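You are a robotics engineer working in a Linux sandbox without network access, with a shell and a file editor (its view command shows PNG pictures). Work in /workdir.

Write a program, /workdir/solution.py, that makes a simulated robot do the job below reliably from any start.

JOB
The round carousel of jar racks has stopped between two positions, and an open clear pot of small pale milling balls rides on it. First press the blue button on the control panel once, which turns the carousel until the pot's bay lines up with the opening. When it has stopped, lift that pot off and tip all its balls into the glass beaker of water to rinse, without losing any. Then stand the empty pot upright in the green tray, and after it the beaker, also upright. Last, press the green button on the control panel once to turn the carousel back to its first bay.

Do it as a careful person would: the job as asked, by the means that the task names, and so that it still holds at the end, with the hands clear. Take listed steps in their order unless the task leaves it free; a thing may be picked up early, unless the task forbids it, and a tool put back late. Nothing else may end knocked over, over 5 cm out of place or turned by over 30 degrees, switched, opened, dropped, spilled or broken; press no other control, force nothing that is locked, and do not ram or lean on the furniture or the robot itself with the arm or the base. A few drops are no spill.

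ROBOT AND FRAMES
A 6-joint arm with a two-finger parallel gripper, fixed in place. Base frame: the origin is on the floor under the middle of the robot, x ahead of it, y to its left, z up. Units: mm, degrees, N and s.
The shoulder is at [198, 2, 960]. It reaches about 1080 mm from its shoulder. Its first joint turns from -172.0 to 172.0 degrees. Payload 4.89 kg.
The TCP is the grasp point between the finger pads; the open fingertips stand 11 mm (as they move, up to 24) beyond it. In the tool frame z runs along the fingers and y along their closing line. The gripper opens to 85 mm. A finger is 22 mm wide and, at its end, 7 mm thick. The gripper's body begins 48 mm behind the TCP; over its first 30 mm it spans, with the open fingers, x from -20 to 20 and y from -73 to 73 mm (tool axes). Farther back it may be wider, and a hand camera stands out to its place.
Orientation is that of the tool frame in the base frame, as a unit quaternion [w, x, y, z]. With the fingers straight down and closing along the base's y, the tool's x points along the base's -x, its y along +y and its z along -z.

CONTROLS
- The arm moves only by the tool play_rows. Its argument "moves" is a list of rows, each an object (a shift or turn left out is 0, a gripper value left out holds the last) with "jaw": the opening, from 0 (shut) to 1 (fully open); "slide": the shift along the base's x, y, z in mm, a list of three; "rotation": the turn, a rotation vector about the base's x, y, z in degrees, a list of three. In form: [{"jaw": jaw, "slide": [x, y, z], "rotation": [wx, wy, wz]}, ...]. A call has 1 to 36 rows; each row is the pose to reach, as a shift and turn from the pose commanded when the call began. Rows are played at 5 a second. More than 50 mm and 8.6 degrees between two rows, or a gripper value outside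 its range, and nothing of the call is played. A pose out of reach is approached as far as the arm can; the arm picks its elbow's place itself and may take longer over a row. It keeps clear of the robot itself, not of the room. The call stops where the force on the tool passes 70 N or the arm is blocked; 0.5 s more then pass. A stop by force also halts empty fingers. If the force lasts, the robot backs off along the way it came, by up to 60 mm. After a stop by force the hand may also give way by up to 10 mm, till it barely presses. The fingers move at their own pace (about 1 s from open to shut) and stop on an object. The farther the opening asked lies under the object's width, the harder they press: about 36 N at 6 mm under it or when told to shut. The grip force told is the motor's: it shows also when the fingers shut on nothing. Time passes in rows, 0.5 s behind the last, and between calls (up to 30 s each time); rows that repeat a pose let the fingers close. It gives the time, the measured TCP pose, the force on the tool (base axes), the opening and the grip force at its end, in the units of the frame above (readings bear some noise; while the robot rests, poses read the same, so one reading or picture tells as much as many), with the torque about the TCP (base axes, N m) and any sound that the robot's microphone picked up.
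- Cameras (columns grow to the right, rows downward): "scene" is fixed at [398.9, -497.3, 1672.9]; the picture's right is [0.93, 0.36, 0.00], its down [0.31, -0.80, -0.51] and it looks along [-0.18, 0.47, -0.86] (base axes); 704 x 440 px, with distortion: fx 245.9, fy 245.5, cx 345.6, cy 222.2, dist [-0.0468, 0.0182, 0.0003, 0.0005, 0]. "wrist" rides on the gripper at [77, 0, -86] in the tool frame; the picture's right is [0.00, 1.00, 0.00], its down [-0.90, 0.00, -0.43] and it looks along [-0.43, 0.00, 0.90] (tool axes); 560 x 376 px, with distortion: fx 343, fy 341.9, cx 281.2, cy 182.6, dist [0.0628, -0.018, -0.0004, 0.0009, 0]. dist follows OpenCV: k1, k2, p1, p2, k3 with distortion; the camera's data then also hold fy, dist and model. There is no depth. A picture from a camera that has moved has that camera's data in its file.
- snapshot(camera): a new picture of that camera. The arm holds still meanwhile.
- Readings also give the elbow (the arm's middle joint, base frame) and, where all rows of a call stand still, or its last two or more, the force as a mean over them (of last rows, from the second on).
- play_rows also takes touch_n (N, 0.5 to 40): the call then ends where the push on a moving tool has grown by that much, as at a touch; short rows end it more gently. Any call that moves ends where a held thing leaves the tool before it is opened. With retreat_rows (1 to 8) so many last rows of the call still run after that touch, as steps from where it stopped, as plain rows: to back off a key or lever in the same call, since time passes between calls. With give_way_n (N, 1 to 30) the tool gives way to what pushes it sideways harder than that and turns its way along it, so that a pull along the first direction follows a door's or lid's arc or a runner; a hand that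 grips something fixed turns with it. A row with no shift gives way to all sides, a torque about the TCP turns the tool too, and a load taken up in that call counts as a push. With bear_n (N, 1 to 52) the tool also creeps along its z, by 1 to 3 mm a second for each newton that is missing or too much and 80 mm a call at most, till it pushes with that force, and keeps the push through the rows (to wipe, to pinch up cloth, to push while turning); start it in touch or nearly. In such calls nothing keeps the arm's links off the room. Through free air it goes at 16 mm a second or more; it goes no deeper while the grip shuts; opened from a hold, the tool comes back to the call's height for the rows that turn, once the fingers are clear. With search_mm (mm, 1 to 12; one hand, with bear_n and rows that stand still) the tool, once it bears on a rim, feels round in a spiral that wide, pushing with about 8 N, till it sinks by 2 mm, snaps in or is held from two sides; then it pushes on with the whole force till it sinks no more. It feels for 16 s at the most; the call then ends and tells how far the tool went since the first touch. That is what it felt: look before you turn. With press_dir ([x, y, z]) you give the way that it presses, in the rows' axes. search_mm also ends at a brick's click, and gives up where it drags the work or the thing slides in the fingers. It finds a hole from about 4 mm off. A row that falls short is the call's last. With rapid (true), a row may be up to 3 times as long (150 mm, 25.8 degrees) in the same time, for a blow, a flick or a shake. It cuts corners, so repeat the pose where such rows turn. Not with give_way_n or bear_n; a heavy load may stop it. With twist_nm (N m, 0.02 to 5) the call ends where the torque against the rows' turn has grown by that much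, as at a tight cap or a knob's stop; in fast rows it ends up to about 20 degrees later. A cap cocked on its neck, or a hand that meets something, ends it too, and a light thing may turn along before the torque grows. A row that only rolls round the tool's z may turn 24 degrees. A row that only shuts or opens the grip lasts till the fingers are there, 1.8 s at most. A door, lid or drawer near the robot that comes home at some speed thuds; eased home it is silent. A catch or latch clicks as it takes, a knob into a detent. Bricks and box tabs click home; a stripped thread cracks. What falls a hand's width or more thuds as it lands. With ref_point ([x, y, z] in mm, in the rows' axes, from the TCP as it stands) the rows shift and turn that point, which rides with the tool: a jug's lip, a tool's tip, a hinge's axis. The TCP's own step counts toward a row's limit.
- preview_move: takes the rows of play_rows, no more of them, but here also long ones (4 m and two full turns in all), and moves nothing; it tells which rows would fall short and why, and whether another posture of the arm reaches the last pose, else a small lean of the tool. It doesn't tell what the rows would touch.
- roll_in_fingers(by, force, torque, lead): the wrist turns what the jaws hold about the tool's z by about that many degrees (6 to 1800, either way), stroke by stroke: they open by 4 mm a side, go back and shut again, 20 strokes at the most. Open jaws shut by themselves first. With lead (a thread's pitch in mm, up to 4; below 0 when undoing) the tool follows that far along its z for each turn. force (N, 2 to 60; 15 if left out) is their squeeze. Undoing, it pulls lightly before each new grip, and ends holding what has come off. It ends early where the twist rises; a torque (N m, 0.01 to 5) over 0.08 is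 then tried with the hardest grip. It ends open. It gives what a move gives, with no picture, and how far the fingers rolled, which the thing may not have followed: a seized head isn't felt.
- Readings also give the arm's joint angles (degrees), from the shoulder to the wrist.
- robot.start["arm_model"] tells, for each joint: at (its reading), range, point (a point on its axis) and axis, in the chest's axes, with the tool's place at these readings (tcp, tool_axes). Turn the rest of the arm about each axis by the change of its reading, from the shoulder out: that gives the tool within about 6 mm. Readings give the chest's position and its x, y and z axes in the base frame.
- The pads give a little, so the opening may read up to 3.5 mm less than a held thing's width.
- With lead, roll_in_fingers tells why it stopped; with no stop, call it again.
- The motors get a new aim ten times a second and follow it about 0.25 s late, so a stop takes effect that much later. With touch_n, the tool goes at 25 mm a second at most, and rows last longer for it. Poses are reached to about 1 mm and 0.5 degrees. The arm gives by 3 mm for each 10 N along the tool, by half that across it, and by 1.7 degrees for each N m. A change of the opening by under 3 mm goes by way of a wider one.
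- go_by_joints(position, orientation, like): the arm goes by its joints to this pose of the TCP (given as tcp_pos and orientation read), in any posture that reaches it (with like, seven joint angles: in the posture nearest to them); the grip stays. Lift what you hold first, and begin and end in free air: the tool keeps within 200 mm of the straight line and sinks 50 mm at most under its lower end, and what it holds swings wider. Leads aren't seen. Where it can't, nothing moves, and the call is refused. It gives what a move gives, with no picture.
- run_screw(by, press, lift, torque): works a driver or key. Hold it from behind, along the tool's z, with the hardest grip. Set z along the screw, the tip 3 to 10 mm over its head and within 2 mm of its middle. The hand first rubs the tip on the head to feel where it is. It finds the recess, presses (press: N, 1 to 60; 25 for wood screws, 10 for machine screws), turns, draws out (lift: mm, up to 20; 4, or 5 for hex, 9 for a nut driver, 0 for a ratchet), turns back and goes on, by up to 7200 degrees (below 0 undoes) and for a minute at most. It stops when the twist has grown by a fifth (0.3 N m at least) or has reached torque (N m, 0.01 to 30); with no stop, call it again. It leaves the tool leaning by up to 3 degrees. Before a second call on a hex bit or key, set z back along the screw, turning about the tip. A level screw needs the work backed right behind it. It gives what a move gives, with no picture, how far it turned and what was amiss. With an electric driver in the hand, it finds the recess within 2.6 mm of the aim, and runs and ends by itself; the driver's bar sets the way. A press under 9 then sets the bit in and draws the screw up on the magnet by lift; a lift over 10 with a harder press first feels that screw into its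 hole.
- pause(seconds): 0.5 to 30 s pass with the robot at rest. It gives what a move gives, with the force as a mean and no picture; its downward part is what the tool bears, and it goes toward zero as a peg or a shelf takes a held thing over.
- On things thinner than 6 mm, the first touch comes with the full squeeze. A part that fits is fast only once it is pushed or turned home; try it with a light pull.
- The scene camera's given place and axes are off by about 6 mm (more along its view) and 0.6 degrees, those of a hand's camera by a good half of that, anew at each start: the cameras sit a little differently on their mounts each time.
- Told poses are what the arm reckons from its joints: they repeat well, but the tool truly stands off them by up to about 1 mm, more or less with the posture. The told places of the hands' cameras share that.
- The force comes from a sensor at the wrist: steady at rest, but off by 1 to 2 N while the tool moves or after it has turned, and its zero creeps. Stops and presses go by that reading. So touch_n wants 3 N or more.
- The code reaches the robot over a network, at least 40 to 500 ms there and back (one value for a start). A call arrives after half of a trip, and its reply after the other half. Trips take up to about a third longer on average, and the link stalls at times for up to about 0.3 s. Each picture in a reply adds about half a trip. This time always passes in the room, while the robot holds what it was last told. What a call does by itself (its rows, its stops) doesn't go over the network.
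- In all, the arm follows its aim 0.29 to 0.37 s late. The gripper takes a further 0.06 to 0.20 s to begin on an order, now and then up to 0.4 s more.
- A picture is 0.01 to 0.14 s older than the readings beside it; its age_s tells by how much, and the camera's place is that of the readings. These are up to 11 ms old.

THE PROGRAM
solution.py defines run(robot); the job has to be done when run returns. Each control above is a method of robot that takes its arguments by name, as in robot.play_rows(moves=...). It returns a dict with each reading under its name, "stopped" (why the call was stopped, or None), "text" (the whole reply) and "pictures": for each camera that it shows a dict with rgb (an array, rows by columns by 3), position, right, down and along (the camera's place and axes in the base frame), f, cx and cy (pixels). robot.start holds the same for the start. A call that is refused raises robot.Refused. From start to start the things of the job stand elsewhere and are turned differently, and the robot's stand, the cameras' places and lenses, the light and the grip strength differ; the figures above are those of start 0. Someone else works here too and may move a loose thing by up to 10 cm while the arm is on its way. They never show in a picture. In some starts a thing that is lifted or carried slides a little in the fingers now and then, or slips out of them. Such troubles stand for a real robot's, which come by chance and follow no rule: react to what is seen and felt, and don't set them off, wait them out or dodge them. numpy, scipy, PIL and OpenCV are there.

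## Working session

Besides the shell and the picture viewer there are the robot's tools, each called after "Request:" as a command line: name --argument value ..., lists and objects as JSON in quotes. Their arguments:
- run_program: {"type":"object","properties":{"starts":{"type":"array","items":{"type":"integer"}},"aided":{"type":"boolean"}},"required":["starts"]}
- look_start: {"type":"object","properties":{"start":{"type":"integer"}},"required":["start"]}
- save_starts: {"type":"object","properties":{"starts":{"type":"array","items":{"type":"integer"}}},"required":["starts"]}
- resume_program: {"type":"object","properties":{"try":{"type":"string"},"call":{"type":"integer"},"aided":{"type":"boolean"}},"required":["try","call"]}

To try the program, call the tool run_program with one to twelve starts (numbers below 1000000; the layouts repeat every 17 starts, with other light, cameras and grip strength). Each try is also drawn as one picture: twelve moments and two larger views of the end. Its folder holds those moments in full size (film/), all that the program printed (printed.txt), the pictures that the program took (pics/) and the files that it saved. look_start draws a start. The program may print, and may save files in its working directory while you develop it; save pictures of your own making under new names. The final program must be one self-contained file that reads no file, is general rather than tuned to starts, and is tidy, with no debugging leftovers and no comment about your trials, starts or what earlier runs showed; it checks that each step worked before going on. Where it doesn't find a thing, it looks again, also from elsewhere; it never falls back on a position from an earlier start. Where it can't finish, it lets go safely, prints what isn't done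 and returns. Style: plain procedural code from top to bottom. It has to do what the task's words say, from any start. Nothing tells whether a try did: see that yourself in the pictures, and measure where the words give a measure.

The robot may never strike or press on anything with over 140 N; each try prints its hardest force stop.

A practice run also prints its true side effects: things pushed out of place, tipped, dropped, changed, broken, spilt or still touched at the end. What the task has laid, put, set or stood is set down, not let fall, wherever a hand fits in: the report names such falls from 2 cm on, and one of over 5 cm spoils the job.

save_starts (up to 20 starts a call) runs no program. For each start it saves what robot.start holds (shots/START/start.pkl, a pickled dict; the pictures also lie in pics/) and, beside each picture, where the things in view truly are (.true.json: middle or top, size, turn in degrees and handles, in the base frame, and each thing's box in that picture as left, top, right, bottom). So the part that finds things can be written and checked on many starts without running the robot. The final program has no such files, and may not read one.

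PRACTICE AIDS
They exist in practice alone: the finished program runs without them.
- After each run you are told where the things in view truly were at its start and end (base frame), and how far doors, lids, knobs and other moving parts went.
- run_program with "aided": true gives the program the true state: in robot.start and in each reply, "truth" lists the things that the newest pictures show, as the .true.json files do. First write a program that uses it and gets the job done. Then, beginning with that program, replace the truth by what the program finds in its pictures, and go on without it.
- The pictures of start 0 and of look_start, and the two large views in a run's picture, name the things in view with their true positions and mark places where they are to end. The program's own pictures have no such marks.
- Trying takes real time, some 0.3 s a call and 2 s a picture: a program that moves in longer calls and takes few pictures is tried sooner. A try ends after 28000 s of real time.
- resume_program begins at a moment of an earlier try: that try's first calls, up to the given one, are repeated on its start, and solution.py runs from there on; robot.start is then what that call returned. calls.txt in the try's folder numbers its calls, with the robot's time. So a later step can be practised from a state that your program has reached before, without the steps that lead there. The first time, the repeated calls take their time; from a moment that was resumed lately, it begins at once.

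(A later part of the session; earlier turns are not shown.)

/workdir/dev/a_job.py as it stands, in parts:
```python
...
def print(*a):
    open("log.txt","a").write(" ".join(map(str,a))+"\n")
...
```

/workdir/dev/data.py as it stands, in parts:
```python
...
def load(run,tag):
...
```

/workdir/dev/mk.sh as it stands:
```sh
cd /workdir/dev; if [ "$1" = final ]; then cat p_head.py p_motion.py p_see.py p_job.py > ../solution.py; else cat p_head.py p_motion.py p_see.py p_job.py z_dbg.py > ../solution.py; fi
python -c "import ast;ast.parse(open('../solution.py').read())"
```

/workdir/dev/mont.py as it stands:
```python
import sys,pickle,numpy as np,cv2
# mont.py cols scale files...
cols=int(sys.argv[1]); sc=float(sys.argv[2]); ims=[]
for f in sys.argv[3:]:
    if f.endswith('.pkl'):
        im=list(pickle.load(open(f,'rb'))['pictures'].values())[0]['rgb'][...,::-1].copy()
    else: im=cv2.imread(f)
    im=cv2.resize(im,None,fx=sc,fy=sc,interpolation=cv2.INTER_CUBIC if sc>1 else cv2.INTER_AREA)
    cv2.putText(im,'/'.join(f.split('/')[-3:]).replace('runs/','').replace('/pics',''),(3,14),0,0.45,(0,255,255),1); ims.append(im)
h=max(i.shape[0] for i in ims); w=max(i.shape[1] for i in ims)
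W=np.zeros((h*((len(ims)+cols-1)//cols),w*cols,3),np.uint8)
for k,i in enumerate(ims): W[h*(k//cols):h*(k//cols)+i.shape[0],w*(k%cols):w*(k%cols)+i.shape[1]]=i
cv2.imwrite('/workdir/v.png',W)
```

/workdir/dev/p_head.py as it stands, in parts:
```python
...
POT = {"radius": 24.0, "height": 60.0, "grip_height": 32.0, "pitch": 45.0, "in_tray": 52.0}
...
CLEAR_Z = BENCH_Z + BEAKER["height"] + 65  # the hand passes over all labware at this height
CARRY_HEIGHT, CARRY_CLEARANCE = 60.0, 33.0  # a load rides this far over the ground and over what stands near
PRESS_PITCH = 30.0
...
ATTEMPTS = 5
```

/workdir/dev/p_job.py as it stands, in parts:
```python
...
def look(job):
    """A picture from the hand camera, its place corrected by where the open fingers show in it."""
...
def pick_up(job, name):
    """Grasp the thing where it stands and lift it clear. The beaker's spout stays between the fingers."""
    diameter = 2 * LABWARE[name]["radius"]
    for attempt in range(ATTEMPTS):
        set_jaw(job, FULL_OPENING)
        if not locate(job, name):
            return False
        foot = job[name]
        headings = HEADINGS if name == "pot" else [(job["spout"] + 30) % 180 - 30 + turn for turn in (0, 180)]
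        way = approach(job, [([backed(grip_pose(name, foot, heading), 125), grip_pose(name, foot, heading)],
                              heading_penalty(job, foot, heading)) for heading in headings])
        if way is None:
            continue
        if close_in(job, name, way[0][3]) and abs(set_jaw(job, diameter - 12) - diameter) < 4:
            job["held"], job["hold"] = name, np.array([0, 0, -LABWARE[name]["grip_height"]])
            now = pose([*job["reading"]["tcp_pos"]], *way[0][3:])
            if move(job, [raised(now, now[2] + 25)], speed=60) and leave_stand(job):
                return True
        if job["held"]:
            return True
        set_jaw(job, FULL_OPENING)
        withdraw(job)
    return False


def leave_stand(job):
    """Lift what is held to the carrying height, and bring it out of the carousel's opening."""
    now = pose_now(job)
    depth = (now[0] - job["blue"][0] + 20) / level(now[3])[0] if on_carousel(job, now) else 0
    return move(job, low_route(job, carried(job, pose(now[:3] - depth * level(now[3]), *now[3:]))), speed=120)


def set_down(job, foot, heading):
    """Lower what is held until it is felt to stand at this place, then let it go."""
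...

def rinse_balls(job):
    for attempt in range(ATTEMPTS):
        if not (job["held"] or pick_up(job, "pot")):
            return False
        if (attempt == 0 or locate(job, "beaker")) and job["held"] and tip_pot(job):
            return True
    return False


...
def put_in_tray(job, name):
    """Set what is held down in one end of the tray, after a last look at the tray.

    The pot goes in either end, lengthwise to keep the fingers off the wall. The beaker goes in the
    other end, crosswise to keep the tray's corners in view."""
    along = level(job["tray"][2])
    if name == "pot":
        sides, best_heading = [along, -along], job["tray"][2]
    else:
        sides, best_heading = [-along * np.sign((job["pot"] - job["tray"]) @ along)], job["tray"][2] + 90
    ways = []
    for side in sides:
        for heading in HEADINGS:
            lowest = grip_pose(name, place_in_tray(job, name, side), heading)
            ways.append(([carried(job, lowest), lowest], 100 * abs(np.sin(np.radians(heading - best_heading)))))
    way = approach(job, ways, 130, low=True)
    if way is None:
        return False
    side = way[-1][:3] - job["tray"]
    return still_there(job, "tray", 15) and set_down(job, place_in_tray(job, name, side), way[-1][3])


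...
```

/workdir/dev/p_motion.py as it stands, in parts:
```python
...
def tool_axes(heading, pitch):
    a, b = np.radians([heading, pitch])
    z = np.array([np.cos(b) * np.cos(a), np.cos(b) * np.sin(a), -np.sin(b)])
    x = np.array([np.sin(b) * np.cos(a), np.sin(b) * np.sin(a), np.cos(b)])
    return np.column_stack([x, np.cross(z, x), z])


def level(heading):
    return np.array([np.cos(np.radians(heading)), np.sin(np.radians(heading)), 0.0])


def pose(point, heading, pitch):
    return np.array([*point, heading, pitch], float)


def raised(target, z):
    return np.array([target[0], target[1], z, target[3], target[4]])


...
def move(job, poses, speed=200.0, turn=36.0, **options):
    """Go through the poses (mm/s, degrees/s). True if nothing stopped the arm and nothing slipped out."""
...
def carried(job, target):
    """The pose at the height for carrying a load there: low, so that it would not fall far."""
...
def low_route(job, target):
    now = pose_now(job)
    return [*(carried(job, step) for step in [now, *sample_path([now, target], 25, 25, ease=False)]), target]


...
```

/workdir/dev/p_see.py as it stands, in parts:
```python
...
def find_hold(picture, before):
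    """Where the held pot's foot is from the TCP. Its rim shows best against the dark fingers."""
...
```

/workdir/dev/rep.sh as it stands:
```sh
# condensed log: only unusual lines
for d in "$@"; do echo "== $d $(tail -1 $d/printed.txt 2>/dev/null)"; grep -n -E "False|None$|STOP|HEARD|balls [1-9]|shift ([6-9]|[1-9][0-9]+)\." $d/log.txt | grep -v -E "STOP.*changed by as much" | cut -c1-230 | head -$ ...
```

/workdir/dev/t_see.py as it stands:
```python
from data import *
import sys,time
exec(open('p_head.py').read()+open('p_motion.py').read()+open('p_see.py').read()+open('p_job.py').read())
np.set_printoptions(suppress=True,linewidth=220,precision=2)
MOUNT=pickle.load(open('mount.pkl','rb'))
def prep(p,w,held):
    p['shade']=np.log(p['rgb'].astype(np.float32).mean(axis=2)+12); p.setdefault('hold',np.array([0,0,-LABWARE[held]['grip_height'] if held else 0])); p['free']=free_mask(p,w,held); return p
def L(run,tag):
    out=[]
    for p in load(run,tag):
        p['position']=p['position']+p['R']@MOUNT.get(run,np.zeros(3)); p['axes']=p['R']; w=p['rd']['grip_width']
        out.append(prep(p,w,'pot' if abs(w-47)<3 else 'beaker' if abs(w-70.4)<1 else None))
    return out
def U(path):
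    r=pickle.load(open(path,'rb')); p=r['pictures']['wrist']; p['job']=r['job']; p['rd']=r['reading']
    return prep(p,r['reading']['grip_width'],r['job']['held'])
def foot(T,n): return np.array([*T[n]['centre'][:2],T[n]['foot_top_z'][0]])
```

```bash
cd /workdir/runs; sed -n '12,60p' 011_start35/log.txt | cut -c1-190; N=20 sh ../dev/rep.sh 011_start38 011_start31 011_start22; grep -h "hold" 011_start38/log.txt | cut -c1-150
```

```text
  > locate ['pot'] t 27.9
    approach [644.7, -324.1, 1098.0, 0.0, 45.0]
    #6 spot pot True [855.9, -332.1, 883.0] score 0.63 shift None reach 130.0  
  < locate True  w 85.2
  approach [767.5, -332.1, 1003.4, 0.0, 45.0]
  #7 spot pot True [858.9, -335.1, 883.0] score 0.67 shift 4.2 reach 130.0  
  #8 spot pot True [858.9, -335.1, 883.0] score 0.77 shift 0.0 reach 130.0  
  #9 spot pot True [860.9, -336.1, 883.0] score 0.73 shift 2.2 reach 130.0  
< pick_up True  w 46.5
> tip_pot [] t 48.1
  approach [428.4, -655.4, 1010.0, 45.0, 45.0]
  #10 spot beaker True [500.7, -590.2, 850.0] score 0.97 shift 5.7 reach 130.0 310 ('hold', [0.5, 0.0, -33.5])
  #11 spot beaker True [501.6, -589.2, 850.0] score 0.96 shift 1.4 reach 130.0 310 ('hold', [0.5, 0.0, -34.5])
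  #12 spot beaker True [500.9, -589.9, 850.0] score 0.91 shift 0.9 reach 130.0 310 ('hold', [0.5, 0.0, -34.5])
  #13 balls 0
< tip_pot True  w 46.5
> put_in_tray ['pot'] t 69.2
  approach [417.1, -337.5, 946.0, 120.0, 45.0]
  #14 spot tray False [446.0, -380.8, 123.7] score 0.01 shift 0.0 reach 130.0  ('hold', [-0.5, 0.6, -33.0])
< put_in_tray False  w 46.5
> locate ['tray'] t 73.9
  approach [341.9, -561.0, 1069.0, 60.0, 45.0]
  #15 spot tray True [441.6, -384.8, 123.3] score 0.94 shift 5.9 reach 130.0  ('hold', [0.5, 0.6, -31.0])
< locate True  w 46.5
> put_in_tray ['pot'] t 77.9
  approach [413.0, -341.3, 945.0, 120.0, 45.0]
  #16 spot tray False [441.6, -384.8, 123.3] score 0.01 shift 0.0 reach 130.0  ('hold', [-0.5, 0.0, -35.5])
< put_in_tray False  w 46.5
> locate ['tray'] t 82.8
  approach [337.5, -565.0, 1069.0, 60.0, 45.0]
  #17 spot tray True [441.1, -384.4, 123.6] score 0.94 shift 0.6 reach 130.0  ('hold', [-0.5, -0.6, -36.5])
< locate True  w 46.5
> put_in_tray ['pot'] t 86.8
  approach [412.3, -341.1, 950.5, 120.0, 45.0]
  #18 spot tray False [441.1, -384.4, 123.6] score 0.02 shift 0.0 reach 130.0  ('hold', [-7.5, 0.6, -34.5])
< put_in_tray False  w 46.5
> locate ['tray'] t 91.5
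  approach [337.0, -564.7, 1069.0, 60.0, 45.0]
  #19 spot tray True [441.2, -384.4, 123.7] score 0.94 shift 0.1 reach 130.0  ('hold', [-7.0, 0.0, -34.5])
< locate True  w 46.5
> put_in_tray ['pot'] t 95.5
  approach [412.3, -341.2, 948.5, 120.0, 45.0]
  #20 spot tray False [441.2, -384.4, 123.7] score 0.02 shift 0.0 reach 130.0  ('hold', [-7.0, 0.6, -34.0])
< put_in_tray False  w 46.5
> locate ['tray'] t 100.3
  approach [337.1, -564.6, 1069.0, 60.0, 45.0]
  #21 spot tray True [441.2, -384.4, 123.7] score 0.94 shift 0.1 reach 130.0  ('hold', [-7.0, 0.6, -35.0])
< locate True  w 46.5
> put_in_tray ['pot'] t 104.4
== 011_start38 Done.
35:  #15 spot pot True [418.9, -191.4, 854.0] score 0.84 shift 8.5 reach 60  
== 011_start31 Done.
== 011_start22 Done.
30:  #14 spot tray False [455.1, 18.0, 106.0] score 0.01 shift 0.0 reach 130.0  ('hold', [-3.0, 0.6, -34.0])
31:< put_in_tray False  w 46.5
34:  #15 spot tray True [454.2, 4.9, 106.5] score 0.90 shift 13.1 reach 130.0  ('hold', [-5.5, 0.6, -31.0])
43:  #17 spot pot True [471.7, -53.2, 854.0] score 0.82 shift 9.1 reach 60  
53:  STOP t 134.4 [325.0, -388.8, 981.5, 130.1, 89.6] w 58.0 F [-0.7, 0.2, -0.2]  stopped in row 4: the held thing left the tool; the commanded pose is now the measured one
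  #10 spot beaker True [433.2, -420.7, 850.0] score 0.93 shift 0.4 reach 130.0 260 ('hold', [3.5, 0.6, -66.0])
  #11 spot beaker True [433.0, -420.1, 850.0] score 1.00 shift 0.7 reach 130.0 250 ('hold', [3.0, 0.6, -66.0])
  #12 spot beaker True [433.0, -420.3, 850.0] score 0.86 shift 0.2 reach 130.0 260 ('hold', [-6.0, 0.6, -64.0])
  #14 spot tray True [452.9, -164.2, 39.7] score 0.55 shift 2.9 reach 130.0  ('hold', [-8.5, 0.0, -64.0])
```

```bash
cd /workdir; python dev/mont.py 2 1 runs/011_start35/{14,15}.pkl runs/011_start38/{10,14}.pkl
```

```text
(no output)
```

View /workdir/v.png

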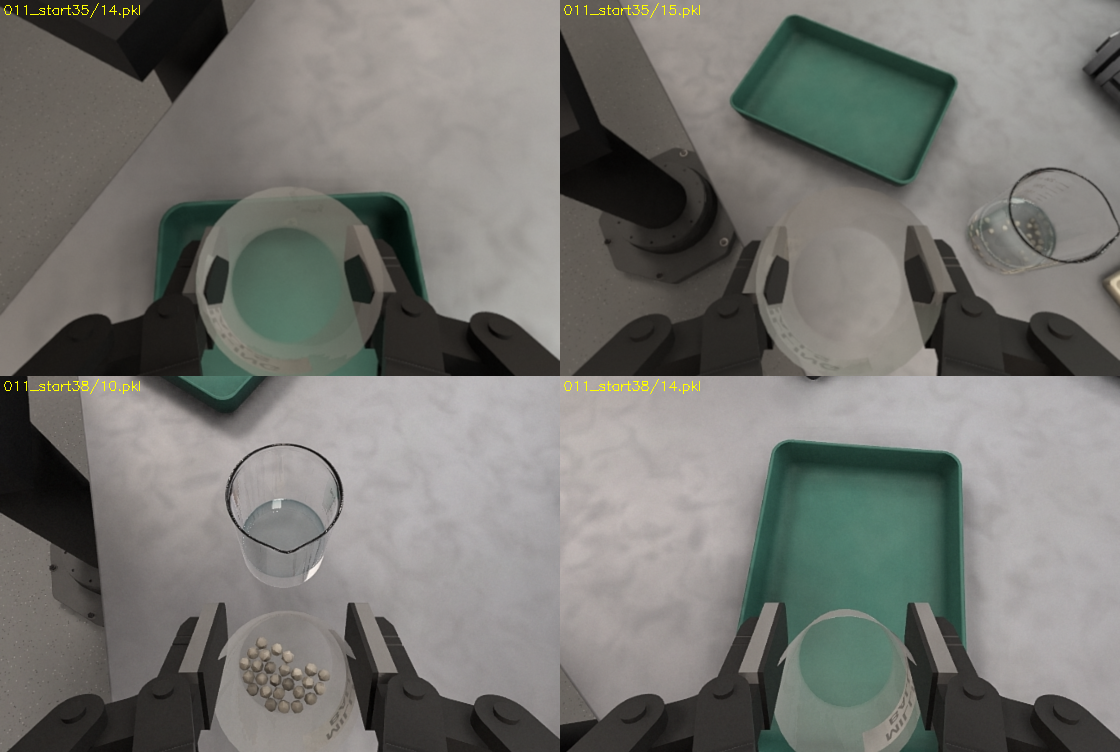

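```bash
cd /workdir; sed -n '22,36p' runs/011_start38/calls.txt; sed -n '20,30p' runs/011_start38/log.txt | cut -c1-160; cat > solution.py <<'E'
import pickle
def run(robot):
    r=robot.snapshot(camera="wrist")
    pickle.dump(dict(pictures=r['pictures'],truth=r.get('truth')),open('01.pkl','wb'))
    print(robot.start['tcp_pos'],robot.start['grip_width'],[t for t in r['truth'] if t['name']=='ball pot'])
E
```

```text
22 44.0 s snapshot
23 48.7 s play_rows
24 49.1 s snapshot
25 52.6 s play_rows
26 54.6 s play_rows
27 58.4 s play_rows
28 62.9 s play_rows
29 63.3 s snapshot
30 67.0 s play_rows
31 67.4 s snapshot
32 70.7 s play_rows
33 71.0 s snapshot
34 76.9 s play_rows
35 78.5 s pause
36 83.5 s play_rows
< pick_up True  w 46.2
> tip_pot [] t 58.4
  approach [407.7, -517.5, 1010.0, 75.0, 45.0]
  #10 spot beaker True [433.2, -420.7, 850.0] score 0.93 shift 0.4 reach 130.0 260 ('hold', [3.5, 0.6, -66.0])
  #11 spot beaker True [433.0, -420.1, 850.0] score 1.00 shift 0.7 reach 130.0 250 ('hold', [3.0, 0.6, -66.0])
  #12 spot beaker True [433.0, -420.3, 850.0] score 0.86 shift 0.2 reach 130.0 260 ('hold', [-6.0, 0.6, -64.0])
  #13 balls 0
< tip_pot True  w 45.9
> put_in_tray ['pot'] t 83.5
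  approach [409.7, -197.1, 976.5, 45.0, 45.0]
  #14 spot tray True [452.9, -164.2, 39.7] score 0.55 shift 2.9 reach 130.0  ('hold', [-8.5, 0.0, -64.0])
```

Request:
resume_program --try "runs/011_start38" --call 27 --aided true

```text
start 38: the program ran to its end; ended at 59 s after 1 calls; force stops 0; side effects: ball pot is still touched; picture: runs/012_start38/film.png
truly, at the start (base frame, mm): back button middle [652.0, -525.0, 1018.0], slid to -0.0 (shut 0.0, open 4.0); ball pot middle [874.0, -12.0, 913.0], turned -58.0 degrees; lab beaker middle [434.0, -422.0, 897.0], turned 77.0 degrees; jar tray top [453.0, -161.0, 854.0], turned -140.0 degrees; next button middle [652.0, -580.0, 1018.0], slid to -0.0 (shut 0.0, open 4.0)
truly, at the end (base frame, mm): back button middle [652.0, -525.0, 1018.0], slid to -0.0 (shut 0.0, open 4.0); ball pot middle [633.0, -272.0, 913.0], turned -15.0 degrees; lab beaker middle [434.0, -422.0, 897.0], turned 77.0 degrees; next button middle [652.0, -580.0, 1018.0], slid to -0.0 (shut 0.0, open 4.0); jar tray middle [453.0, -161.0, 864.0], turned -140.0 degrees; jar lid middle [822.0, -128.0, 934.0], turned 95.0 degrees; sample jar middle [822.0, -128.0, 911.0], turned 95.0 degrees; jar lid middle [822.0, -88.0, 934.0], turned -148.0 degrees; jar lid middle [861.0, -128.0, 934.0], turned 134.0 degrees; jar lid middle [861.0, -88.0, 934.0], turned -22.0 degrees; jar lid middle [822.0, -48.0, 934.0], turned 81.0 degrees; jar lid middle [591.0, 25.0, 901.0], turned -50.0 degrees; jar lid middle [900.0, -128.0, 934.0], turned -78.0 degrees; jar lid middle [861.0, -48.0, 934.0], turned 45.0 degrees; jar lid middle [899.0, -88.0, 934.0], turned 23.0 degrees; jar lid middle [822.0, -8.0, 934.0], turned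 32.0 degrees
truly, parts that move: back button slides from 0 (shut) to 4 (open) mm: -0 at the start, -0 to 3 on the way, -0 at the end; next button slides from 0 (shut) to 4 (open) mm: -0 at the start, -0 to -0 on the way, -0 at the end; emergency stop button slides from 0 (shut) to 8 (open) mm: 0 at the start, 0 to 0 on the way, 0 at the end; cell light switch turns from 0 (shut) to 90 (open) degrees: 90 at the start, 90 to 90 on the way, 90 at the end; cell power switch turns from 0 (shut) to 90 (open) degrees: 90 at the start, 90 to 90 on the way, 90 at the end; mixer hood turns from 0 (shut) to 80 (open) degrees: -0 at the start, -0 to -0 on the way, -0 at the end; mixer cup turns from 0 (shut) to 360 (open) degrees: -0 at the start, -0 to -0 on the way, -0 at the end; mixer start button slides from 0 (shut) to 4 (open) mm: -0 at the start, -0 to -0 on the way, -0 at the end
[632.0, -272.1, 942.4] 46.2 [{'name': 'ball pot', 'centre': [633.0, -272.0, 913.0], 'size': [48.0, 48.0, 60.0], 'yaw': -15.0, 'tilt': 5, 'foot_top_z': [881.0, 946.0]}]
```

```bash
cd /workdir/dev; cat > ed.py <<'E'
def sub(path, pairs):
    s=open(path).read()
    for a,b in pairs:
        assert s.count(a)==1,(path,a,s.count(a))
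        s=s.replace(a,b)
    open(path,'w').write(s)
E
python - <<'E'
from ed import sub
sub('p_head.py',[('60.0, 33.0  #','66.0, 38.0  #')])
sub('p_job.py',[('''            ways.append(([carried(job, lowest), lowest], 100 * abs(np.sin(np.radians(heading - best_heading)))))
''','''            viewing = pose(job["tray"] - POT["in_tray"] * level(heading), *lowest[3:]) if name == "pot" else lowest
            ways.append(([carried(job, viewing), carried(job, lowest), lowest],
                         100 * abs(np.sin(np.radians(heading - best_heading)))))
'''),
('''def rinse_balls(job):
    for attempt in range(ATTEMPTS):
        if not (job["held"] or pick_up(job, "pot")):
            return False
''','''def rinse_balls(job):
    for attempt in range(ATTEMPTS):
        if not (job["held"] or pick_up(job, "pot")):
            return False
'''),
('''            if move(job, [raised(now, now[2] + 25)], speed=60) and leave_stand(job):
                return True
        if job["held"]:
            return True
''','''            if move(job, [raised(now, now[2] + 25)], speed=60):
                leave_stand(job)
        if job["held"]:
            return True
'''),
('''    """Lift what is held to the carrying height, and bring it out of the carousel's opening."""''',
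'''    """Lift what is held to the carrying height, bring it out of the carousel's opening, and see how it is held."""'''),
('''    return move(job, low_route(job, carried(job, pose(now[:3] - depth * level(now[3]), *now[3:]))), speed=120)
''','''    move(job, low_route(job, carried(job, pose(now[:3] - depth * level(now[3]), *now[3:]))), speed=120)
    if job["held"] == "pot":
        look(job)
''')])
E
python - <<'E'
from t_see import *
r=pickle.load(open('../runs/012_start38/01.pkl','rb')); p=r['pictures']['wrist']
q=U('../runs/011_start38/10.pkl'); p['tcp']=np.array([632.0,-272.1,942.4]); p['axes']=tool_axes(0,45); p['position']=p['position']+p['axes']@q['job']['mount_error']
print(find_hold(prep(p,46.2,'pot'),np.array([0,0,-32.])))
E
sh mk.sh
```

```text
[ -4.    0.  -49.5]
```

Request:
run_program --starts '[35,38,46,47,48,49,50,51]'

```text
start 35: the program ran to its end; ended at 167 s after 90 calls; force stops 0; side effects: none; picture: runs/013_start35/film.png
truly, at the start (base frame, mm): back button middle [652.0, -575.0, 1018.0], slid to -0.0 (shut 0.0, open 4.0); ball pot middle [860.0, -66.0, 913.0], turned 172.0 degrees; lab beaker middle [504.0, -590.0, 897.0], turned 129.0 degrees; jar tray top [448.0, -381.0, 854.0], turned 123.0 degrees; next button middle [652.0, -630.0, 1018.0], slid to -0.0 (shut 0.0, open 4.0); jar tray middle [448.0, -381.0, 864.0], turned 123.0 degrees
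truly, at the end (base frame, mm): back button middle [652.0, -575.0, 1018.0], slid to -0.0 (shut 0.0, open 4.0); lab beaker middle [477.0, -422.0, 901.0], turned -145.0 degrees; next button middle [652.0, -630.0, 1018.0], slid to -0.0 (shut 0.0, open 4.0); cell light switch middle [647.0, -685.0, 1016.0], turned to 90.0 degrees (shut 0.0, open 90.0); emergency stop button middle [630.0, -740.0, 1093.0], slid to 0.0 (shut 0.0, open 8.0); cell power switch middle [648.0, -740.0, 1016.0], turned to 90.0 degrees (shut 0.0, open 90.0); crucible middle [583.0, -695.0, 872.0], turned -90.0 degrees; crucible middle [583.0, -740.0, 872.0], turned -53.0 degrees; firing tray middle [585.0, -720.0, 857.0], turned -92.0 degrees; jar tray middle [448.0, -381.0, 864.0], turned 123.0 degrees; mixer hood middle [550.0, -945.0, 977.0], turned to -0.0 degrees (shut 0.0, open 80.0); mixer cup middle [550.0, -945.0, 940.0], turned to -0.0 degrees (shut 0.0, open 360.0); jar mixer middle [545.0, -945.0, 900.0], turned -90.0 degrees; mixer start button middle [434.0, -953.0, 890.0], slid to -0.0 (shut 0.0, open 4.0)
truly, parts that move: back button slides from 0 (shut) to 4 (open) mm: -0 at the start, -0 to 3.2 on the way, -0 at the end; next button slides from 0 (shut) to 4 (open) mm: -0 at the start, -0 to 3.1 on the way, -0 at the end; cell light switch turns from 0 (shut) to 90 (open) degrees: 90 at the start, 90 to 90 on the way, 90 at the end; emergency stop button slides from 0 (shut) to 8 (open) mm: 0 at the start, 0 to 0 on the way, 0 at the end; cell power switch turns from 0 (shut) to 90 (open) degrees: 90 at the start, 90 to 90 on the way, 90 at the end; mixer hood turns from 0 (shut) to 80 (open) degrees: -0 at the start, -0 to -0 on the way, -0 at the end; mixer cup turns from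 0 (shut) to 360 (open) degrees: -0 at the start, -0 to -0 on the way, -0 at the end; mixer start button slides from 0 (shut) to 4 (open) mm: -0 at the start, -0 to -0 on the way, -0 at the end
Done.

start 38: the program ran to its end; ended at 163 s after 76 calls; force stops 0; side effects: none; picture: runs/013_start38/film.png
truly, at the start (base frame, mm): back button middle [652.0, -525.0, 1018.0], slid to -0.0 (shut 0.0, open 4.0); ball pot middle [874.0, -12.0, 913.0], turned -58.0 degrees; lab beaker middle [434.0, -422.0, 897.0], turned 77.0 degrees; jar tray top [453.0, -161.0, 854.0], turned -140.0 degrees; next button middle [652.0, -580.0, 1018.0], slid to -0.0 (shut 0.0, open 4.0)
truly, at the end (base frame, mm): back button middle [652.0, -525.0, 1018.0], slid to -0.0 (shut 0.0, open 4.0); ball pot middle [412.0, -196.0, 884.0], turned 34.0 degrees; lab beaker middle [492.0, -135.0, 901.0], turned -150.0 degrees; jar tray top [453.0, -161.0, 854.0], turned -140.0 degrees; next button middle [652.0, -580.0, 1018.0], slid to -0.0 (shut 0.0, open 4.0); cell light switch middle [647.0, -635.0, 1016.0], turned to 90.0 degrees (shut 0.0, open 90.0); emergency stop button middle [630.0, -690.0, 1093.0], slid to 0.0 (shut 0.0, open 8.0); cell power switch middle [648.0, -690.0, 1016.0], turned to 90.0 degrees (shut 0.0, open 90.0); crucible middle [583.0, -645.0, 872.0], turned -90.0 degrees; crucible middle [583.0, -690.0, 872.0], turned -53.0 degrees; firing tray middle [585.0, -670.0, 857.0], turned -92.0 degrees; mixer hood middle [550.0, -895.0, 977.0], turned to -0.0 degrees (shut 0.0, open 80.0); mixer cup middle [550.0, -895.0, 940.0], turned to -0.0 degrees (shut 0.0, open 360.0); jar mixer middle [545.0, -895.0, 900.0], turned -90.0 degrees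; mixer start button middle [434.0, -903.0, 890.0], slid to -0.0 (shut 0.0, open 4.0); jar tray middle [453.0, -161.0, 864.0], turned -140.0 degrees
truly, parts that move: back button slides from 0 (shut) to 4 (open) mm: -0 at the start, -0 to 3.1 on the way, -0 at the end; next button slides from 0 (shut) to 4 (open) mm: -0 at the start, -0 to 3.1 on the way, -0 at the end; emergency stop button slides from 0 (shut) to 8 (open) mm: 0 at the start, 0 to 0 on the way, 0 at the end; cell light switch turns from 0 (shut) to 90 (open) degrees: 90 at the start, 90 to 90 on the way, 90 at the end; cell power switch turns from 0 (shut) to 90 (open) degrees: 90 at the start, 90 to 90 on the way, 90 at the end; mixer hood turns from 0 (shut) to 80 (open) degrees: -0 at the start, -0 to -0 on the way, -0 at the end; mixer cup turns from 0 (shut) to 360 (open) degrees: -0 at the start, -0 to -0 on the way, -0 at the end; mixer start button slides from 0 (shut) to 4 (open) mm: -0 at the start, -0 to -0 on the way, -0 at the end
Done.

start 46: the program ran to its end; ended at 155 s after 78 calls; force stops 0; side effects: none; picture: runs/013_start46/film.png
truly, at the start (base frame, mm): back button middle [602.0, -525.0, 1018.0], slid to -0.0 (shut 0.0, open 4.0); ball pot middle [794.0, -2.0, 913.0], turned 78.0 degrees; lab beaker middle [357.0, -160.0, 897.0], turned -110.0 degrees; jar tray top [597.0, -136.0, 854.0], turned -81.0 degrees; next button middle [602.0, -580.0, 1018.0], slid to -0.0 (shut 0.0, open 4.0); jar lid middle [541.0, 25.0, 901.0], turned -50.0 degrees; jar lid middle [541.0, 105.0, 901.0], turned -90.0 degrees; sample jar middle [541.0, 25.0, 878.0], turned -50.0 degrees; slurry jar middle [541.0, 105.0, 878.0], turned -90.0 degrees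; ethanol pump middle [595.0, 300.0, 1046.0], slid to -0.0 (shut 0.0, open 20.0); transfer rack middle [560.0, 65.0, 858.0], turned -90.0 degrees; jar tray middle [597.0, -136.0, 864.0], turned -81.0 degrees
truly, at the end (base frame, mm): back button middle [602.0, -525.0, 1018.0], slid to -0.0 (shut 0.0, open 4.0); ball pot middle [587.0, -86.0, 884.0], turned -141.0 degrees; lab beaker middle [606.0, -181.0, 901.0], turned -165.0 degrees; jar tray top [597.0, -136.0, 854.0], turned -81.0 degrees; next button middle [602.0, -580.0, 1018.0], slid to -0.0 (shut 0.0, open 4.0); cell light switch middle [597.0, -635.0, 1016.0], turned to 90.0 degrees (shut 0.0, open 90.0); emergency stop button middle [580.0, -690.0, 1093.0], slid to 0.0 (shut 0.0, open 8.0); cell power switch middle [598.0, -690.0, 1016.0], turned to 90.0 degrees (shut 0.0, open 90.0); crucible middle [533.0, -645.0, 872.0], turned -90.0 degrees; crucible middle [533.0, -690.0, 872.0], turned -53.0 degrees; firing tray middle [535.0, -670.0, 857.0], turned -92.0 degrees; jar mixer middle [495.0, -895.0, 900.0], turned -90.0 degrees
truly, parts that move: back button slides from 0 (shut) to 4 (open) mm: -0 at the start, -0 to 3 on the way, -0 at the end; next button slides from 0 (shut) to 4 (open) mm: -0 at the start, -0 to 3 on the way, -0 at the end; ethanol pump slides from 0 (shut) to 20 (open) mm: -0 at the start, -0 to -0 on the way, -0 at the end; emergency stop button slides from 0 (shut) to 8 (open) mm: 0 at the start, 0 to 0 on the way, 0 at the end; cell light switch turns from 0 (shut) to 90 (open) degrees: 90 at the start, 90 to 90 on the way, 90 at the end; cell power switch turns from 0 (shut) to 90 (open) degrees: 90 at the start, 90 to 90 on the way, 90 at the end
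Done.

start 47: the program ran to its end; ended at 233 s after 179 calls; force stops 0; side effects: none; picture: runs/013_start47/film.png
truly, at the start (base frame, mm): back button middle [602.0, -575.0, 1018.0], slid to -0.0 (shut 0.0, open 4.0); ball pot middle [825.0, -37.0, 913.0], turned -36.0 degrees; lab beaker middle [295.0, -335.0, 897.0], turned 164.0 degrees; jar tray top [518.0, -417.0, 854.0], turned -45.0 degrees; next button middle [602.0, -630.0, 1018.0], slid to -0.0 (shut 0.0, open 4.0); jar tray middle [518.0, -417.0, 864.0], turned -45.0 degrees
truly, at the end (base frame, mm): back button middle [602.0, -575.0, 1018.0], slid to -0.0 (shut 0.0, open 4.0); ball pot middle [800.0, -305.0, 913.0], turned 14.0 degrees; lab beaker middle [295.0, -335.0, 897.0], turned 164.0 degrees; jar tray top [518.0, -417.0, 854.0], turned -45.0 degrees; next button middle [602.0, -630.0, 1018.0], slid to -0.0 (shut 0.0, open 4.0); jar lid middle [772.0, -178.0, 934.0], turned 95.0 degrees; jar lid middle [811.0, -178.0, 934.0], turned 134.0 degrees; sample jar middle [772.0, -178.0, 911.0], turned 95.0 degrees; jar lid middle [850.0, -178.0, 934.0], turned -78.0 degrees; sample jar middle [811.0, -178.0, 911.0], turned 134.0 degrees; jar lid middle [772.0, -138.0, 934.0], turned -148.0 degrees; jar lid middle [811.0, -137.0, 934.0], turned -22.0 degrees; sample jar middle [850.0, -178.0, 911.0], turned -78.0 degrees; jar lid middle [888.0, -178.0, 934.0], turned 160.0 degrees; sample jar middle [772.0, -138.0, 911.0], turned -148.0 degrees; jar lid middle [849.0, -138.0, 934.0], turned 23.0 degrees
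truly, parts that move: back button slides from 0 (shut) to 4 (open) mm: -0 at the start, -0 to 3.1 on the way, -0 at the end; next button slides from 0 (shut) to 4 (open) mm: -0 at the start, -0 to -0 on the way, -0 at the end; cell light switch turns from 0 (shut) to 90 (open) degrees: 90 at the start, 90 to 90 on the way, 90 at the end; emergency stop button slides from 0 (shut) to 8 (open) mm: 0 at the start, 0 to 0 on the way, 0 at the end; cell power switch turns from 0 (shut) to 90 (open) degrees: 90 at the start, 90 to 90 on the way, 90 at the end; mixer start button slides from 0 (shut) to 4 (open) mm: -0 at the start, -0 to -0 on the way, -0 at the end
Not done: tipping the balls into the beaker; standing the pot in the tray; standing the beaker in the tray; turning the carousel back with the green button.

start 48: the program ran to its end; ended at 153 s after 76 calls; force stops 0; side effects: none; picture: runs/013_start48/film.png
truly, at the start (base frame, mm): back button middle [702.0, -475.0, 1018.0], slid to -0.0 (shut 0.0, open 4.0); ball pot middle [922.0, 59.0, 913.0], turned -171.0 degrees; lab beaker middle [508.0, -538.0, 897.0], turned 49.0 degrees; jar tray top [465.0, -45.0, 854.0], turned -13.0 degrees; next button middle [702.0, -530.0, 1018.0], slid to -0.0 (shut 0.0, open 4.0)
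truly, at the end (base frame, mm): back button middle [702.0, -475.0, 1018.0], slid to -0.0 (shut 0.0, open 4.0); ball pot middle [518.0, -56.0, 884.0], turned 41.0 degrees; lab beaker middle [421.0, -38.0, 901.0], turned 71.0 degrees; next button middle [702.0, -530.0, 1018.0], slid to -0.0 (shut 0.0, open 4.0); cell light switch middle [697.0, -585.0, 1016.0], turned to 90.0 degrees (shut 0.0, open 90.0); emergency stop button middle [680.0, -640.0, 1093.0], slid to 0.0 (shut 0.0, open 8.0); cell power switch middle [698.0, -640.0, 1016.0], turned to 90.0 degrees (shut 0.0, open 90.0); crucible middle [633.0, -595.0, 872.0], turned -90.0 degrees; crucible middle [633.0, -640.0, 872.0], turned -53.0 degrees; firing tray middle [635.0, -620.0, 857.0], turned -92.0 degrees; mixer hood middle [600.0, -845.0, 977.0], turned to -0.0 degrees (shut 0.0, open 80.0); mixer cup middle [600.0, -845.0, 940.0], turned to -0.0 degrees (shut 0.0, open 360.0); jar mixer middle [595.0, -845.0, 900.0], turned -90.0 degrees
truly, parts that move: back button slides from 0 (shut) to 4 (open) mm: -0 at the start, -0 to 3.2 on the way, -0 at the end; next button slides from 0 (shut) to 4 (open) mm: -0 at the start, -0 to 3.2 on the way, -0 at the end; emergency stop button slides from 0 (shut) to 8 (open) mm: 0 at the start, 0 to 0 on the way, 0 at the end; cell light switch turns from 0 (shut) to 90 (open) degrees: 90 at the start, 90 to 90 on the way, 90 at the end; cell power switch turns from 0 (shut) to 90 (open) degrees: 90 at the start, 90 to 90 on the way, 90 at the end; mixer hood turns from 0 (shut) to 80 (open) degrees: -0 at the start, -0 to -0 on the way, -0 at the end; mixer cup turns from 0 (shut) to 360 (open) degrees: -0 at the start, -0 to -0 on the way, -0 at the end; mixer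 time dial turns from 0 (shut) to 90 (open) degrees: 0 at the start, 0 to 0 on the way, 0 at the end
Done.

start 49: the program ran to its end; ended at 138 s after 78 calls; force stops 0; side effects: none; picture: runs/013_start49/film.png
truly, at the start (base frame, mm): back button middle [652.0, -525.0, 1018.0], slid to -0.0 (shut 0.0, open 4.0); ball pot middle [861.0, -1.0, 913.0], turned -50.0 degrees; lab beaker middle [316.0, -274.0, 897.0], turned -51.0 degrees; jar tray top [603.0, -301.0, 854.0], turned 20.0 degrees; next button middle [652.0, -580.0, 1018.0], slid to -0.0 (shut 0.0, open 4.0); jar lid middle [591.0, 25.0, 901.0], turned -50.0 degrees
truly, at the end (base frame, mm): back button middle [652.0, -525.0, 1018.0], slid to -0.0 (shut 0.0, open 4.0); ball pot middle [553.0, -320.0, 884.0], turned 30.0 degrees; lab beaker middle [647.0, -286.0, 901.0], turned -76.0 degrees; jar tray top [603.0, -301.0, 854.0], turned 20.0 degrees; next button middle [652.0, -580.0, 1018.0], slid to -0.0 (shut 0.0, open 4.0); cell light switch middle [647.0, -635.0, 1016.0], turned to 90.0 degrees (shut 0.0, open 90.0); emergency stop button middle [630.0, -690.0, 1093.0], slid to 0.0 (shut 0.0, open 8.0); cell power switch middle [648.0, -690.0, 1016.0], turned to 90.0 degrees (shut 0.0, open 90.0); crucible middle [583.0, -645.0, 872.0], turned -90.0 degrees; crucible middle [583.0, -690.0, 872.0], turned -53.0 degrees; firing tray middle [585.0, -670.0, 857.0], turned -92.0 degrees; jar tray middle [603.0, -301.0, 864.0], turned 20.0 degrees; jar mixer middle [545.0, -895.0, 900.0], turned -90.0 degrees
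truly, parts that move: back button slides from 0 (shut) to 4 (open) mm: -0 at the start, -0 to 3.1 on the way, -0 at the end; next button slides from 0 (shut) to 4 (open) mm: -0 at the start, -0 to 3.1 on the way, -0 at the end; cell light switch turns from 0 (shut) to 90 (open) degrees: 90 at the start, 90 to 90 on the way, 90 at the end; emergency stop button slides from 0 (shut) to 8 (open) mm: 0 at the start, 0 to 0 on the way, 0 at the end; cell power switch turns from 0 (shut) to 90 (open) degrees: 90 at the start, 90 to 90 on the way, 90 at the end
Done.

start 50: the program ran to its end; ended at 143 s after 79 calls; force stops 0; side effects: none; picture: runs/013_start50/film.png
truly, at the start (base frame, mm): back button middle [602.0, -475.0, 1018.0], slid to -0.0 (shut 0.0, open 4.0); ball pot middle [829.0, 54.0, 913.0], turned -8.0 degrees; lab beaker middle [345.0, -499.0, 897.0], turned 92.0 degrees; jar tray top [619.0, -274.0, 854.0], turned -78.0 degrees; next button middle [602.0, -530.0, 1018.0], slid to -0.0 (shut 0.0, open 4.0); jar lid middle [541.0, 75.0, 901.0], turned -50.0 degrees; ethanol pump middle [595.0, 350.0, 1046.0], slid to -0.0 (shut 0.0, open 20.0); jar lid middle [541.0, 155.0, 901.0], turned -90.0 degrees; sample jar middle [541.0, 75.0, 878.0], turned -50.0 degrees; slurry jar middle [541.0, 155.0, 878.0], turned -90.0 degrees; transfer rack middle [560.0, 115.0, 858.0], turned -90.0 degrees
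truly, at the end (base frame, mm): back button middle [602.0, -475.0, 1018.0], slid to -0.0 (shut 0.0, open 4.0); ball pot middle [606.0, -225.0, 884.0], turned 73.0 degrees; lab beaker middle [629.0, -317.0, 901.0], turned 138.0 degrees; jar tray top [619.0, -274.0, 854.0], turned -78.0 degrees; next button middle [602.0, -530.0, 1018.0], slid to -0.0 (shut 0.0, open 4.0); cell light switch middle [597.0, -585.0, 1016.0], turned to 90.0 degrees (shut 0.0, open 90.0); emergency stop button middle [580.0, -640.0, 1093.0], slid to 0.0 (shut 0.0, open 8.0); cell power switch middle [598.0, -640.0, 1016.0], turned to 90.0 degrees (shut 0.0, open 90.0); crucible middle [533.0, -595.0, 872.0], turned -90.0 degrees; crucible middle [533.0, -640.0, 872.0], turned -53.0 degrees; firing tray middle [535.0, -620.0, 857.0], turned -92.0 degrees; jar tray middle [619.0, -274.0, 864.0], turned -78.0 degrees; mixer hood middle [500.0, -845.0, 977.0], turned to -0.0 degrees (shut 0.0, open 80.0); mixer cup middle [500.0, -845.0, 940.0], turned to -0.0 degrees (shut 0.0, open 360.0); jar mixer middle [495.0, -845.0, 900.0], turned -90.0 degrees; mixer start button middle [384.0, -853.0, 890.0], slid to -0.0 (shut 0.0, open 4.0)
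truly, parts that move: back button slides from 0 (shut) to 4 (open) mm: -0 at the start, -0 to 3 on the way, -0 at the end; next button slides from 0 (shut) to 4 (open) mm: -0 at the start, -0 to 2.9 on the way, -0 at the end; ethanol pump slides from 0 (shut) to 20 (open) mm: -0 at the start, -0 to -0 on the way, -0 at the end; emergency stop button slides from 0 (shut) to 8 (open) mm: 0 at the start, 0 to 0 on the way, 0 at the end; cell light switch turns from 0 (shut) to 90 (open) degrees: 90 at the start, 90 to 90 on the way, 90 at the end; cell power switch turns from 0 (shut) to 90 (open) degrees: 90 at the start, 90 to 90 on the way, 90 at the end; mixer hood turns from 0 (shut) to 80 (open) degrees: -0 at the start, -0 to -0 on the way, -0 at the end; mixer cup turns from 0 (shut) to 360 (open) degrees: -0 at the start, -0 to -0 on the way, -0 at the end
Done.

start 51: the program ran to its end; ended at 153 s after 77 calls; force stops 0; side effects: none; picture: runs/013_start51/film.png
truly, at the start (base frame, mm): back button middle [652.0, -475.0, 1018.0], slid to -0.0 (shut 0.0, open 4.0); ball pot middle [860.0, 67.0, 913.0], turned 49.0 degrees; lab beaker middle [492.0, -366.0, 897.0], turned -101.0 degrees; jar tray top [425.0, -145.0, 854.0], turned -35.0 degrees; next button middle [652.0, -530.0, 1018.0], slid to -0.0 (shut 0.0, open 4.0)
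truly, at the end (base frame, mm): back button middle [652.0, -475.0, 1018.0], slid to -0.0 (shut 0.0, open 4.0); ball pot middle [466.0, -173.0, 884.0], turned -111.0 degrees; lab beaker middle [389.0, -116.0, 901.0], turned -121.0 degrees; jar tray top [425.0, -145.0, 854.0], turned -35.0 degrees; next button middle [652.0, -530.0, 1018.0], slid to -0.0 (shut 0.0, open 4.0); cell light switch middle [647.0, -585.0, 1016.0], turned to 90.0 degrees (shut 0.0, open 90.0); emergency stop button middle [630.0, -640.0, 1093.0], slid to 0.0 (shut 0.0, open 8.0); cell power switch middle [648.0, -640.0, 1016.0], turned to 90.0 degrees (shut 0.0, open 90.0); crucible middle [583.0, -595.0, 872.0], turned -90.0 degrees; crucible middle [583.0, -640.0, 872.0], turned -53.0 degrees; firing tray middle [585.0, -620.0, 857.0], turned -92.0 degrees; mixer hood middle [550.0, -845.0, 977.0], turned to -0.0 degrees (shut 0.0, open 80.0); jar tray middle [425.0, -145.0, 864.0], turned -35.0 degrees; jar mixer middle [545.0, -845.0, 900.0], turned -90.0 degrees; mixer start button middle [434.0, -853.0, 890.0], slid to -0.0 (shut 0.0, open 4.0)
truly, parts that move: back button slides from 0 (shut) to 4 (open) mm: -0 at the start, -0 to 3.2 on the way, -0 at the end; next button slides from 0 (shut) to 4 (open) mm: -0 at the start, -0 to 3 on the way, -0 at the end; emergency stop button slides from 0 (shut) to 8 (open) mm: 0 at the start, 0 to 0 on the way, 0 at the end; cell light switch turns from 0 (shut) to 90 (open) degrees: 90 at the start, 90 to 90 on the way, 90 at the end; cell power switch turns from 0 (shut) to 90 (open) degrees: 90 at the start, 90 to 90 on the way, 90 at the end; mixer hood turns from 0 (shut) to 80 (open) degrees: -0 at the start, -0 to -0 on the way, -0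 at the end; mixer cup turns from 0 (shut) to 360 (open) degrees: -0 at the start, -0 to -0 on the way, -0 at the end; mixer start button slides from 0 (shut) to 4 (open) mm: -0 at the start, -0 to -0 on the way, -0 at the end
Done.
```

```bash
cd /workdir/runs; sed -n '12,62p' 013_start47/log.txt | cut -c1-170; N=8 sh ../dev/rep.sh 013_start{35,38,46,48,49,50,51}; grep -h "hold" 013_start38/log.txt | cut -c1-150
```

```text
  > locate ['pot'] t 29.8
    approach [594.9, -324.6, 1098.0, 0.0, 45.0]
    #6 spot pot True [798.0, -304.6, 883.0] score 0.75 shift None reach 130.0  
  < locate True  w 84.8
  approach [709.6, -304.6, 1003.4, 0.0, 45.0]
  #7 spot pot True [798.0, -304.6, 883.0] score 0.74 shift 0.0 reach 130.0  
  #8 spot pot True [797.0, -304.6, 883.0] score 0.80 shift 1.0 reach 130.0  
  #9 spot pot True [799.0, -303.6, 883.0] score 0.66 shift 2.2 reach 130.0  
< pick_up True  w 46.4
> tip_pot [] t 51.9
  approach [197.3, -360.2, 1010.0, 15.0, 45.0]
  #11 spot beaker False [293.9, -334.3, 854.0] score 0.53 shift 0.0 reach 130.0 350 ('hold', [0.5, 0.0, -31.5])
< tip_pot False  w 46.4
> locate ['beaker'] t 56.6
  approach [92.9, -388.2, 1065.0, 15.0, 45.0]
  #12 spot beaker False [293.9, -334.3, 854.0] score 0.53 shift 0.0 reach 130.0 350 ('hold', [1.0, 0.0, -32.5])
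  approach [30.6, -334.3, 1150.0, 0.0, 45.0]
  #13 spot beaker False [293.9, -334.3, 854.0] score 0.52 shift 0.0 reach 130.0 350 ('hold', [1.0, 0.0, -32.5])
  approach [92.9, -308.2, 1065.0, 15.0, 45.0]
  #14 spot beaker False [293.9, -334.3, 854.0] score 0.53 shift 0.0 reach 130.0 350 ('hold', [1.0, 0.0, -32.5])
  approach [85.8, -414.3, 1065.0, 0.0, 45.0]
  #15 spot beaker False [293.9, -334.3, 854.0] score 0.53 shift 0.0 reach 130.0 350 ('hold', [1.0, 0.0, -32.5])
  approach [12.9, -388.2, 1065.0, 15.0, 45.0]
  #16 spot beaker False [293.9, -334.3, 854.0] score 0.55 shift 0.0 reach 130.0 350 ('hold', [0.5, 0.0, -32.0])
  approach [172.9, -388.2, 1065.0, 15.0, 45.0]
  #17 spot beaker False [293.9, -334.3, 854.0] score 0.55 shift 0.0 reach 130.0 350 ('hold', [1.0, 0.0, -32.5])
  approach [154.8, -194.6, 1250.0, 0.0, 45.0]
  #18 spot beaker False [293.9, -334.3, 854.0] score 0.53 shift 0.0 reach 350.0 350 ('hold', [1.0, 0.0, -32.5])
  approach [154.8, -474.6, 1254.0, 0.0, 45.0]
  #19 spot beaker False [293.9, -334.3, 854.0] score 0.51 shift 0.0 reach 350.0 350 ('hold', [1.5, -0.6, -31.5])
  approach [198.8, -88.8, 1250.0, 30.0, 45.0]
  #20 spot beaker False [293.9, -334.3, 854.0] score 0.22 shift 0.0 reach 350.0 350 ('hold', [1.0, 0.0, -31.5])
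  approach [154.8, -674.6, 1250.0, 0.0, 45.0]
  #21 spot beaker True [295.5, -335.3, 850.0] score 0.86 shift 1.9 reach 350.0 350 ('hold', [1.0, 0.0, -31.5])
< locate True  w 46.4
> tip_pot [] t 79.0
  approach [199.0, -361.2, 1010.0, 15.0, 45.0]
  #22 spot beaker False [295.5, -335.3, 850.0] score 0.09 shift 0.0 reach 130.0 350 ('hold', [1.0, 0.0, -31.5])
< tip_pot False  w 46.4
> locate ['beaker'] t 84.4
  approach [94.5, -389.2, 1065.0, 15.0, 45.0]
  #23 spot beaker False [295.5, -335.3, 850.0] score 0.10 shift 0.0 reach 130.0 350 ('hold', [1.0, -0.6, -31.0])
  approach [41.2, -403.4, 1150.0, 15.0, 45.0]
  #24 spot beaker False [295.5, -335.3, 850.0] score 0.10 shift 0.0 reach 130.0 350 ('hold', [1.0, -0.6, -31.0])
  approach [94.5, -309.2, 1065.0, 15.0, 45.0]
  #25 spot beaker False [295.5, -335.3, 850.0] score 0.00 shift 0.0 reach 130.0 350 ('hold', [1.0, -0.6, -31.0])
  approach [94.5, -469.2, 1065.0, 15.0, 45.0]
  #26 spot beaker False [295.5, -335.3, 850.0] score 0.21 shift 0.0 reach 130.0 350 ('hold', [1.0, -0.6, -31.0])
  approach [14.5, -389.2, 1065.0, 15.0, 45.0]
  #27 spot beaker False [295.5, -335.3, 850.0] score 0.10 shift 0.0 reach 130.0 350 ('hold', [1.0, -0.6, -31.0])
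  approach [174.5, -389.2, 1065.0, 15.0, 45.0]
== 013_start35 Done.
30:  #15 spot tray True [447.9, -387.8, 123.2] score 0.47 shift 7.4 reach 130.0  ('hold', [-7.0, 0.6, -50.5])
35:  #16 spot pot True [416.4, -336.3, 854.0] score 0.83 shift 8.5 reach 60  
45:  STOP t 105.7 [503.0, -591.9, 987.4, 130.2, 90.0] w 58.3 F [0.0, -0.4, -0.4]  None
48:    #20 spot beaker True [488.4, -596.0, 850.0] score 0.96 shift 15.2 reach 130.0 300 
== 013_start38 Done.
== 013_start46 Done.
3:  #1 spot beaker False None score 0.52 shift None reach 400.0 0 
34:  #16 spot tray True [594.8, -140.5, 99.3] score 0.43 shift 6.0 reach 130.0  ('hold', [2.5, 0.6, -33.5])
== 013_start48 Done.
== 013_start49 Done.
== 013_start50 Done.
52:  #21 spot tray True [615.5, -263.4, 102.8] score 0.29 shift 11.0 reach 130.0  
== 013_start51 Done.
  #11 spot beaker True [432.8, -421.1, 850.0] score 0.97 shift 1.1 reach 130.0 270 ('hold', [0.5, 0.6, -33.0])
  #12 spot beaker True [432.8, -420.4, 850.0] score 1.00 shift 0.6 reach 130.0 240 ('hold', [0.5, 0.6, -33.5])
  #13 spot beaker True [432.5, -421.6, 850.0] score 0.93 shift 1.2 reach 130.0 110 ('hold', [1.0, 0.6, -33.5])
  #15 spot tray True [451.1, -163.2, 39.9] score 0.50 shift 1.1 reach 130.0  ('hold', [-0.5, 0.6, -32.5])
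```

```bash
cd /workdir; python dev/mont.py 2 1 runs/013_start47/{11,12,21,22}.pkl; sed -n 1,5p runs/013_start47/log.txt | cut -c1-150
```

```text
> survey [] t 0.0
  #1 spot tray True [517.4, -415.8, 134.8] score 0.96 shift None reach 400.0  
  #1 spot beaker True [293.9, -334.3, 854.0] score 0.85 shift None reach 400.0 350 
< survey True ('blue', [600.5, -573.8, 1019.7], 'mount', [2.4, -0.2, 4.8], 0.75) w 85.2
> press_button ['blue'] t 9.1
```

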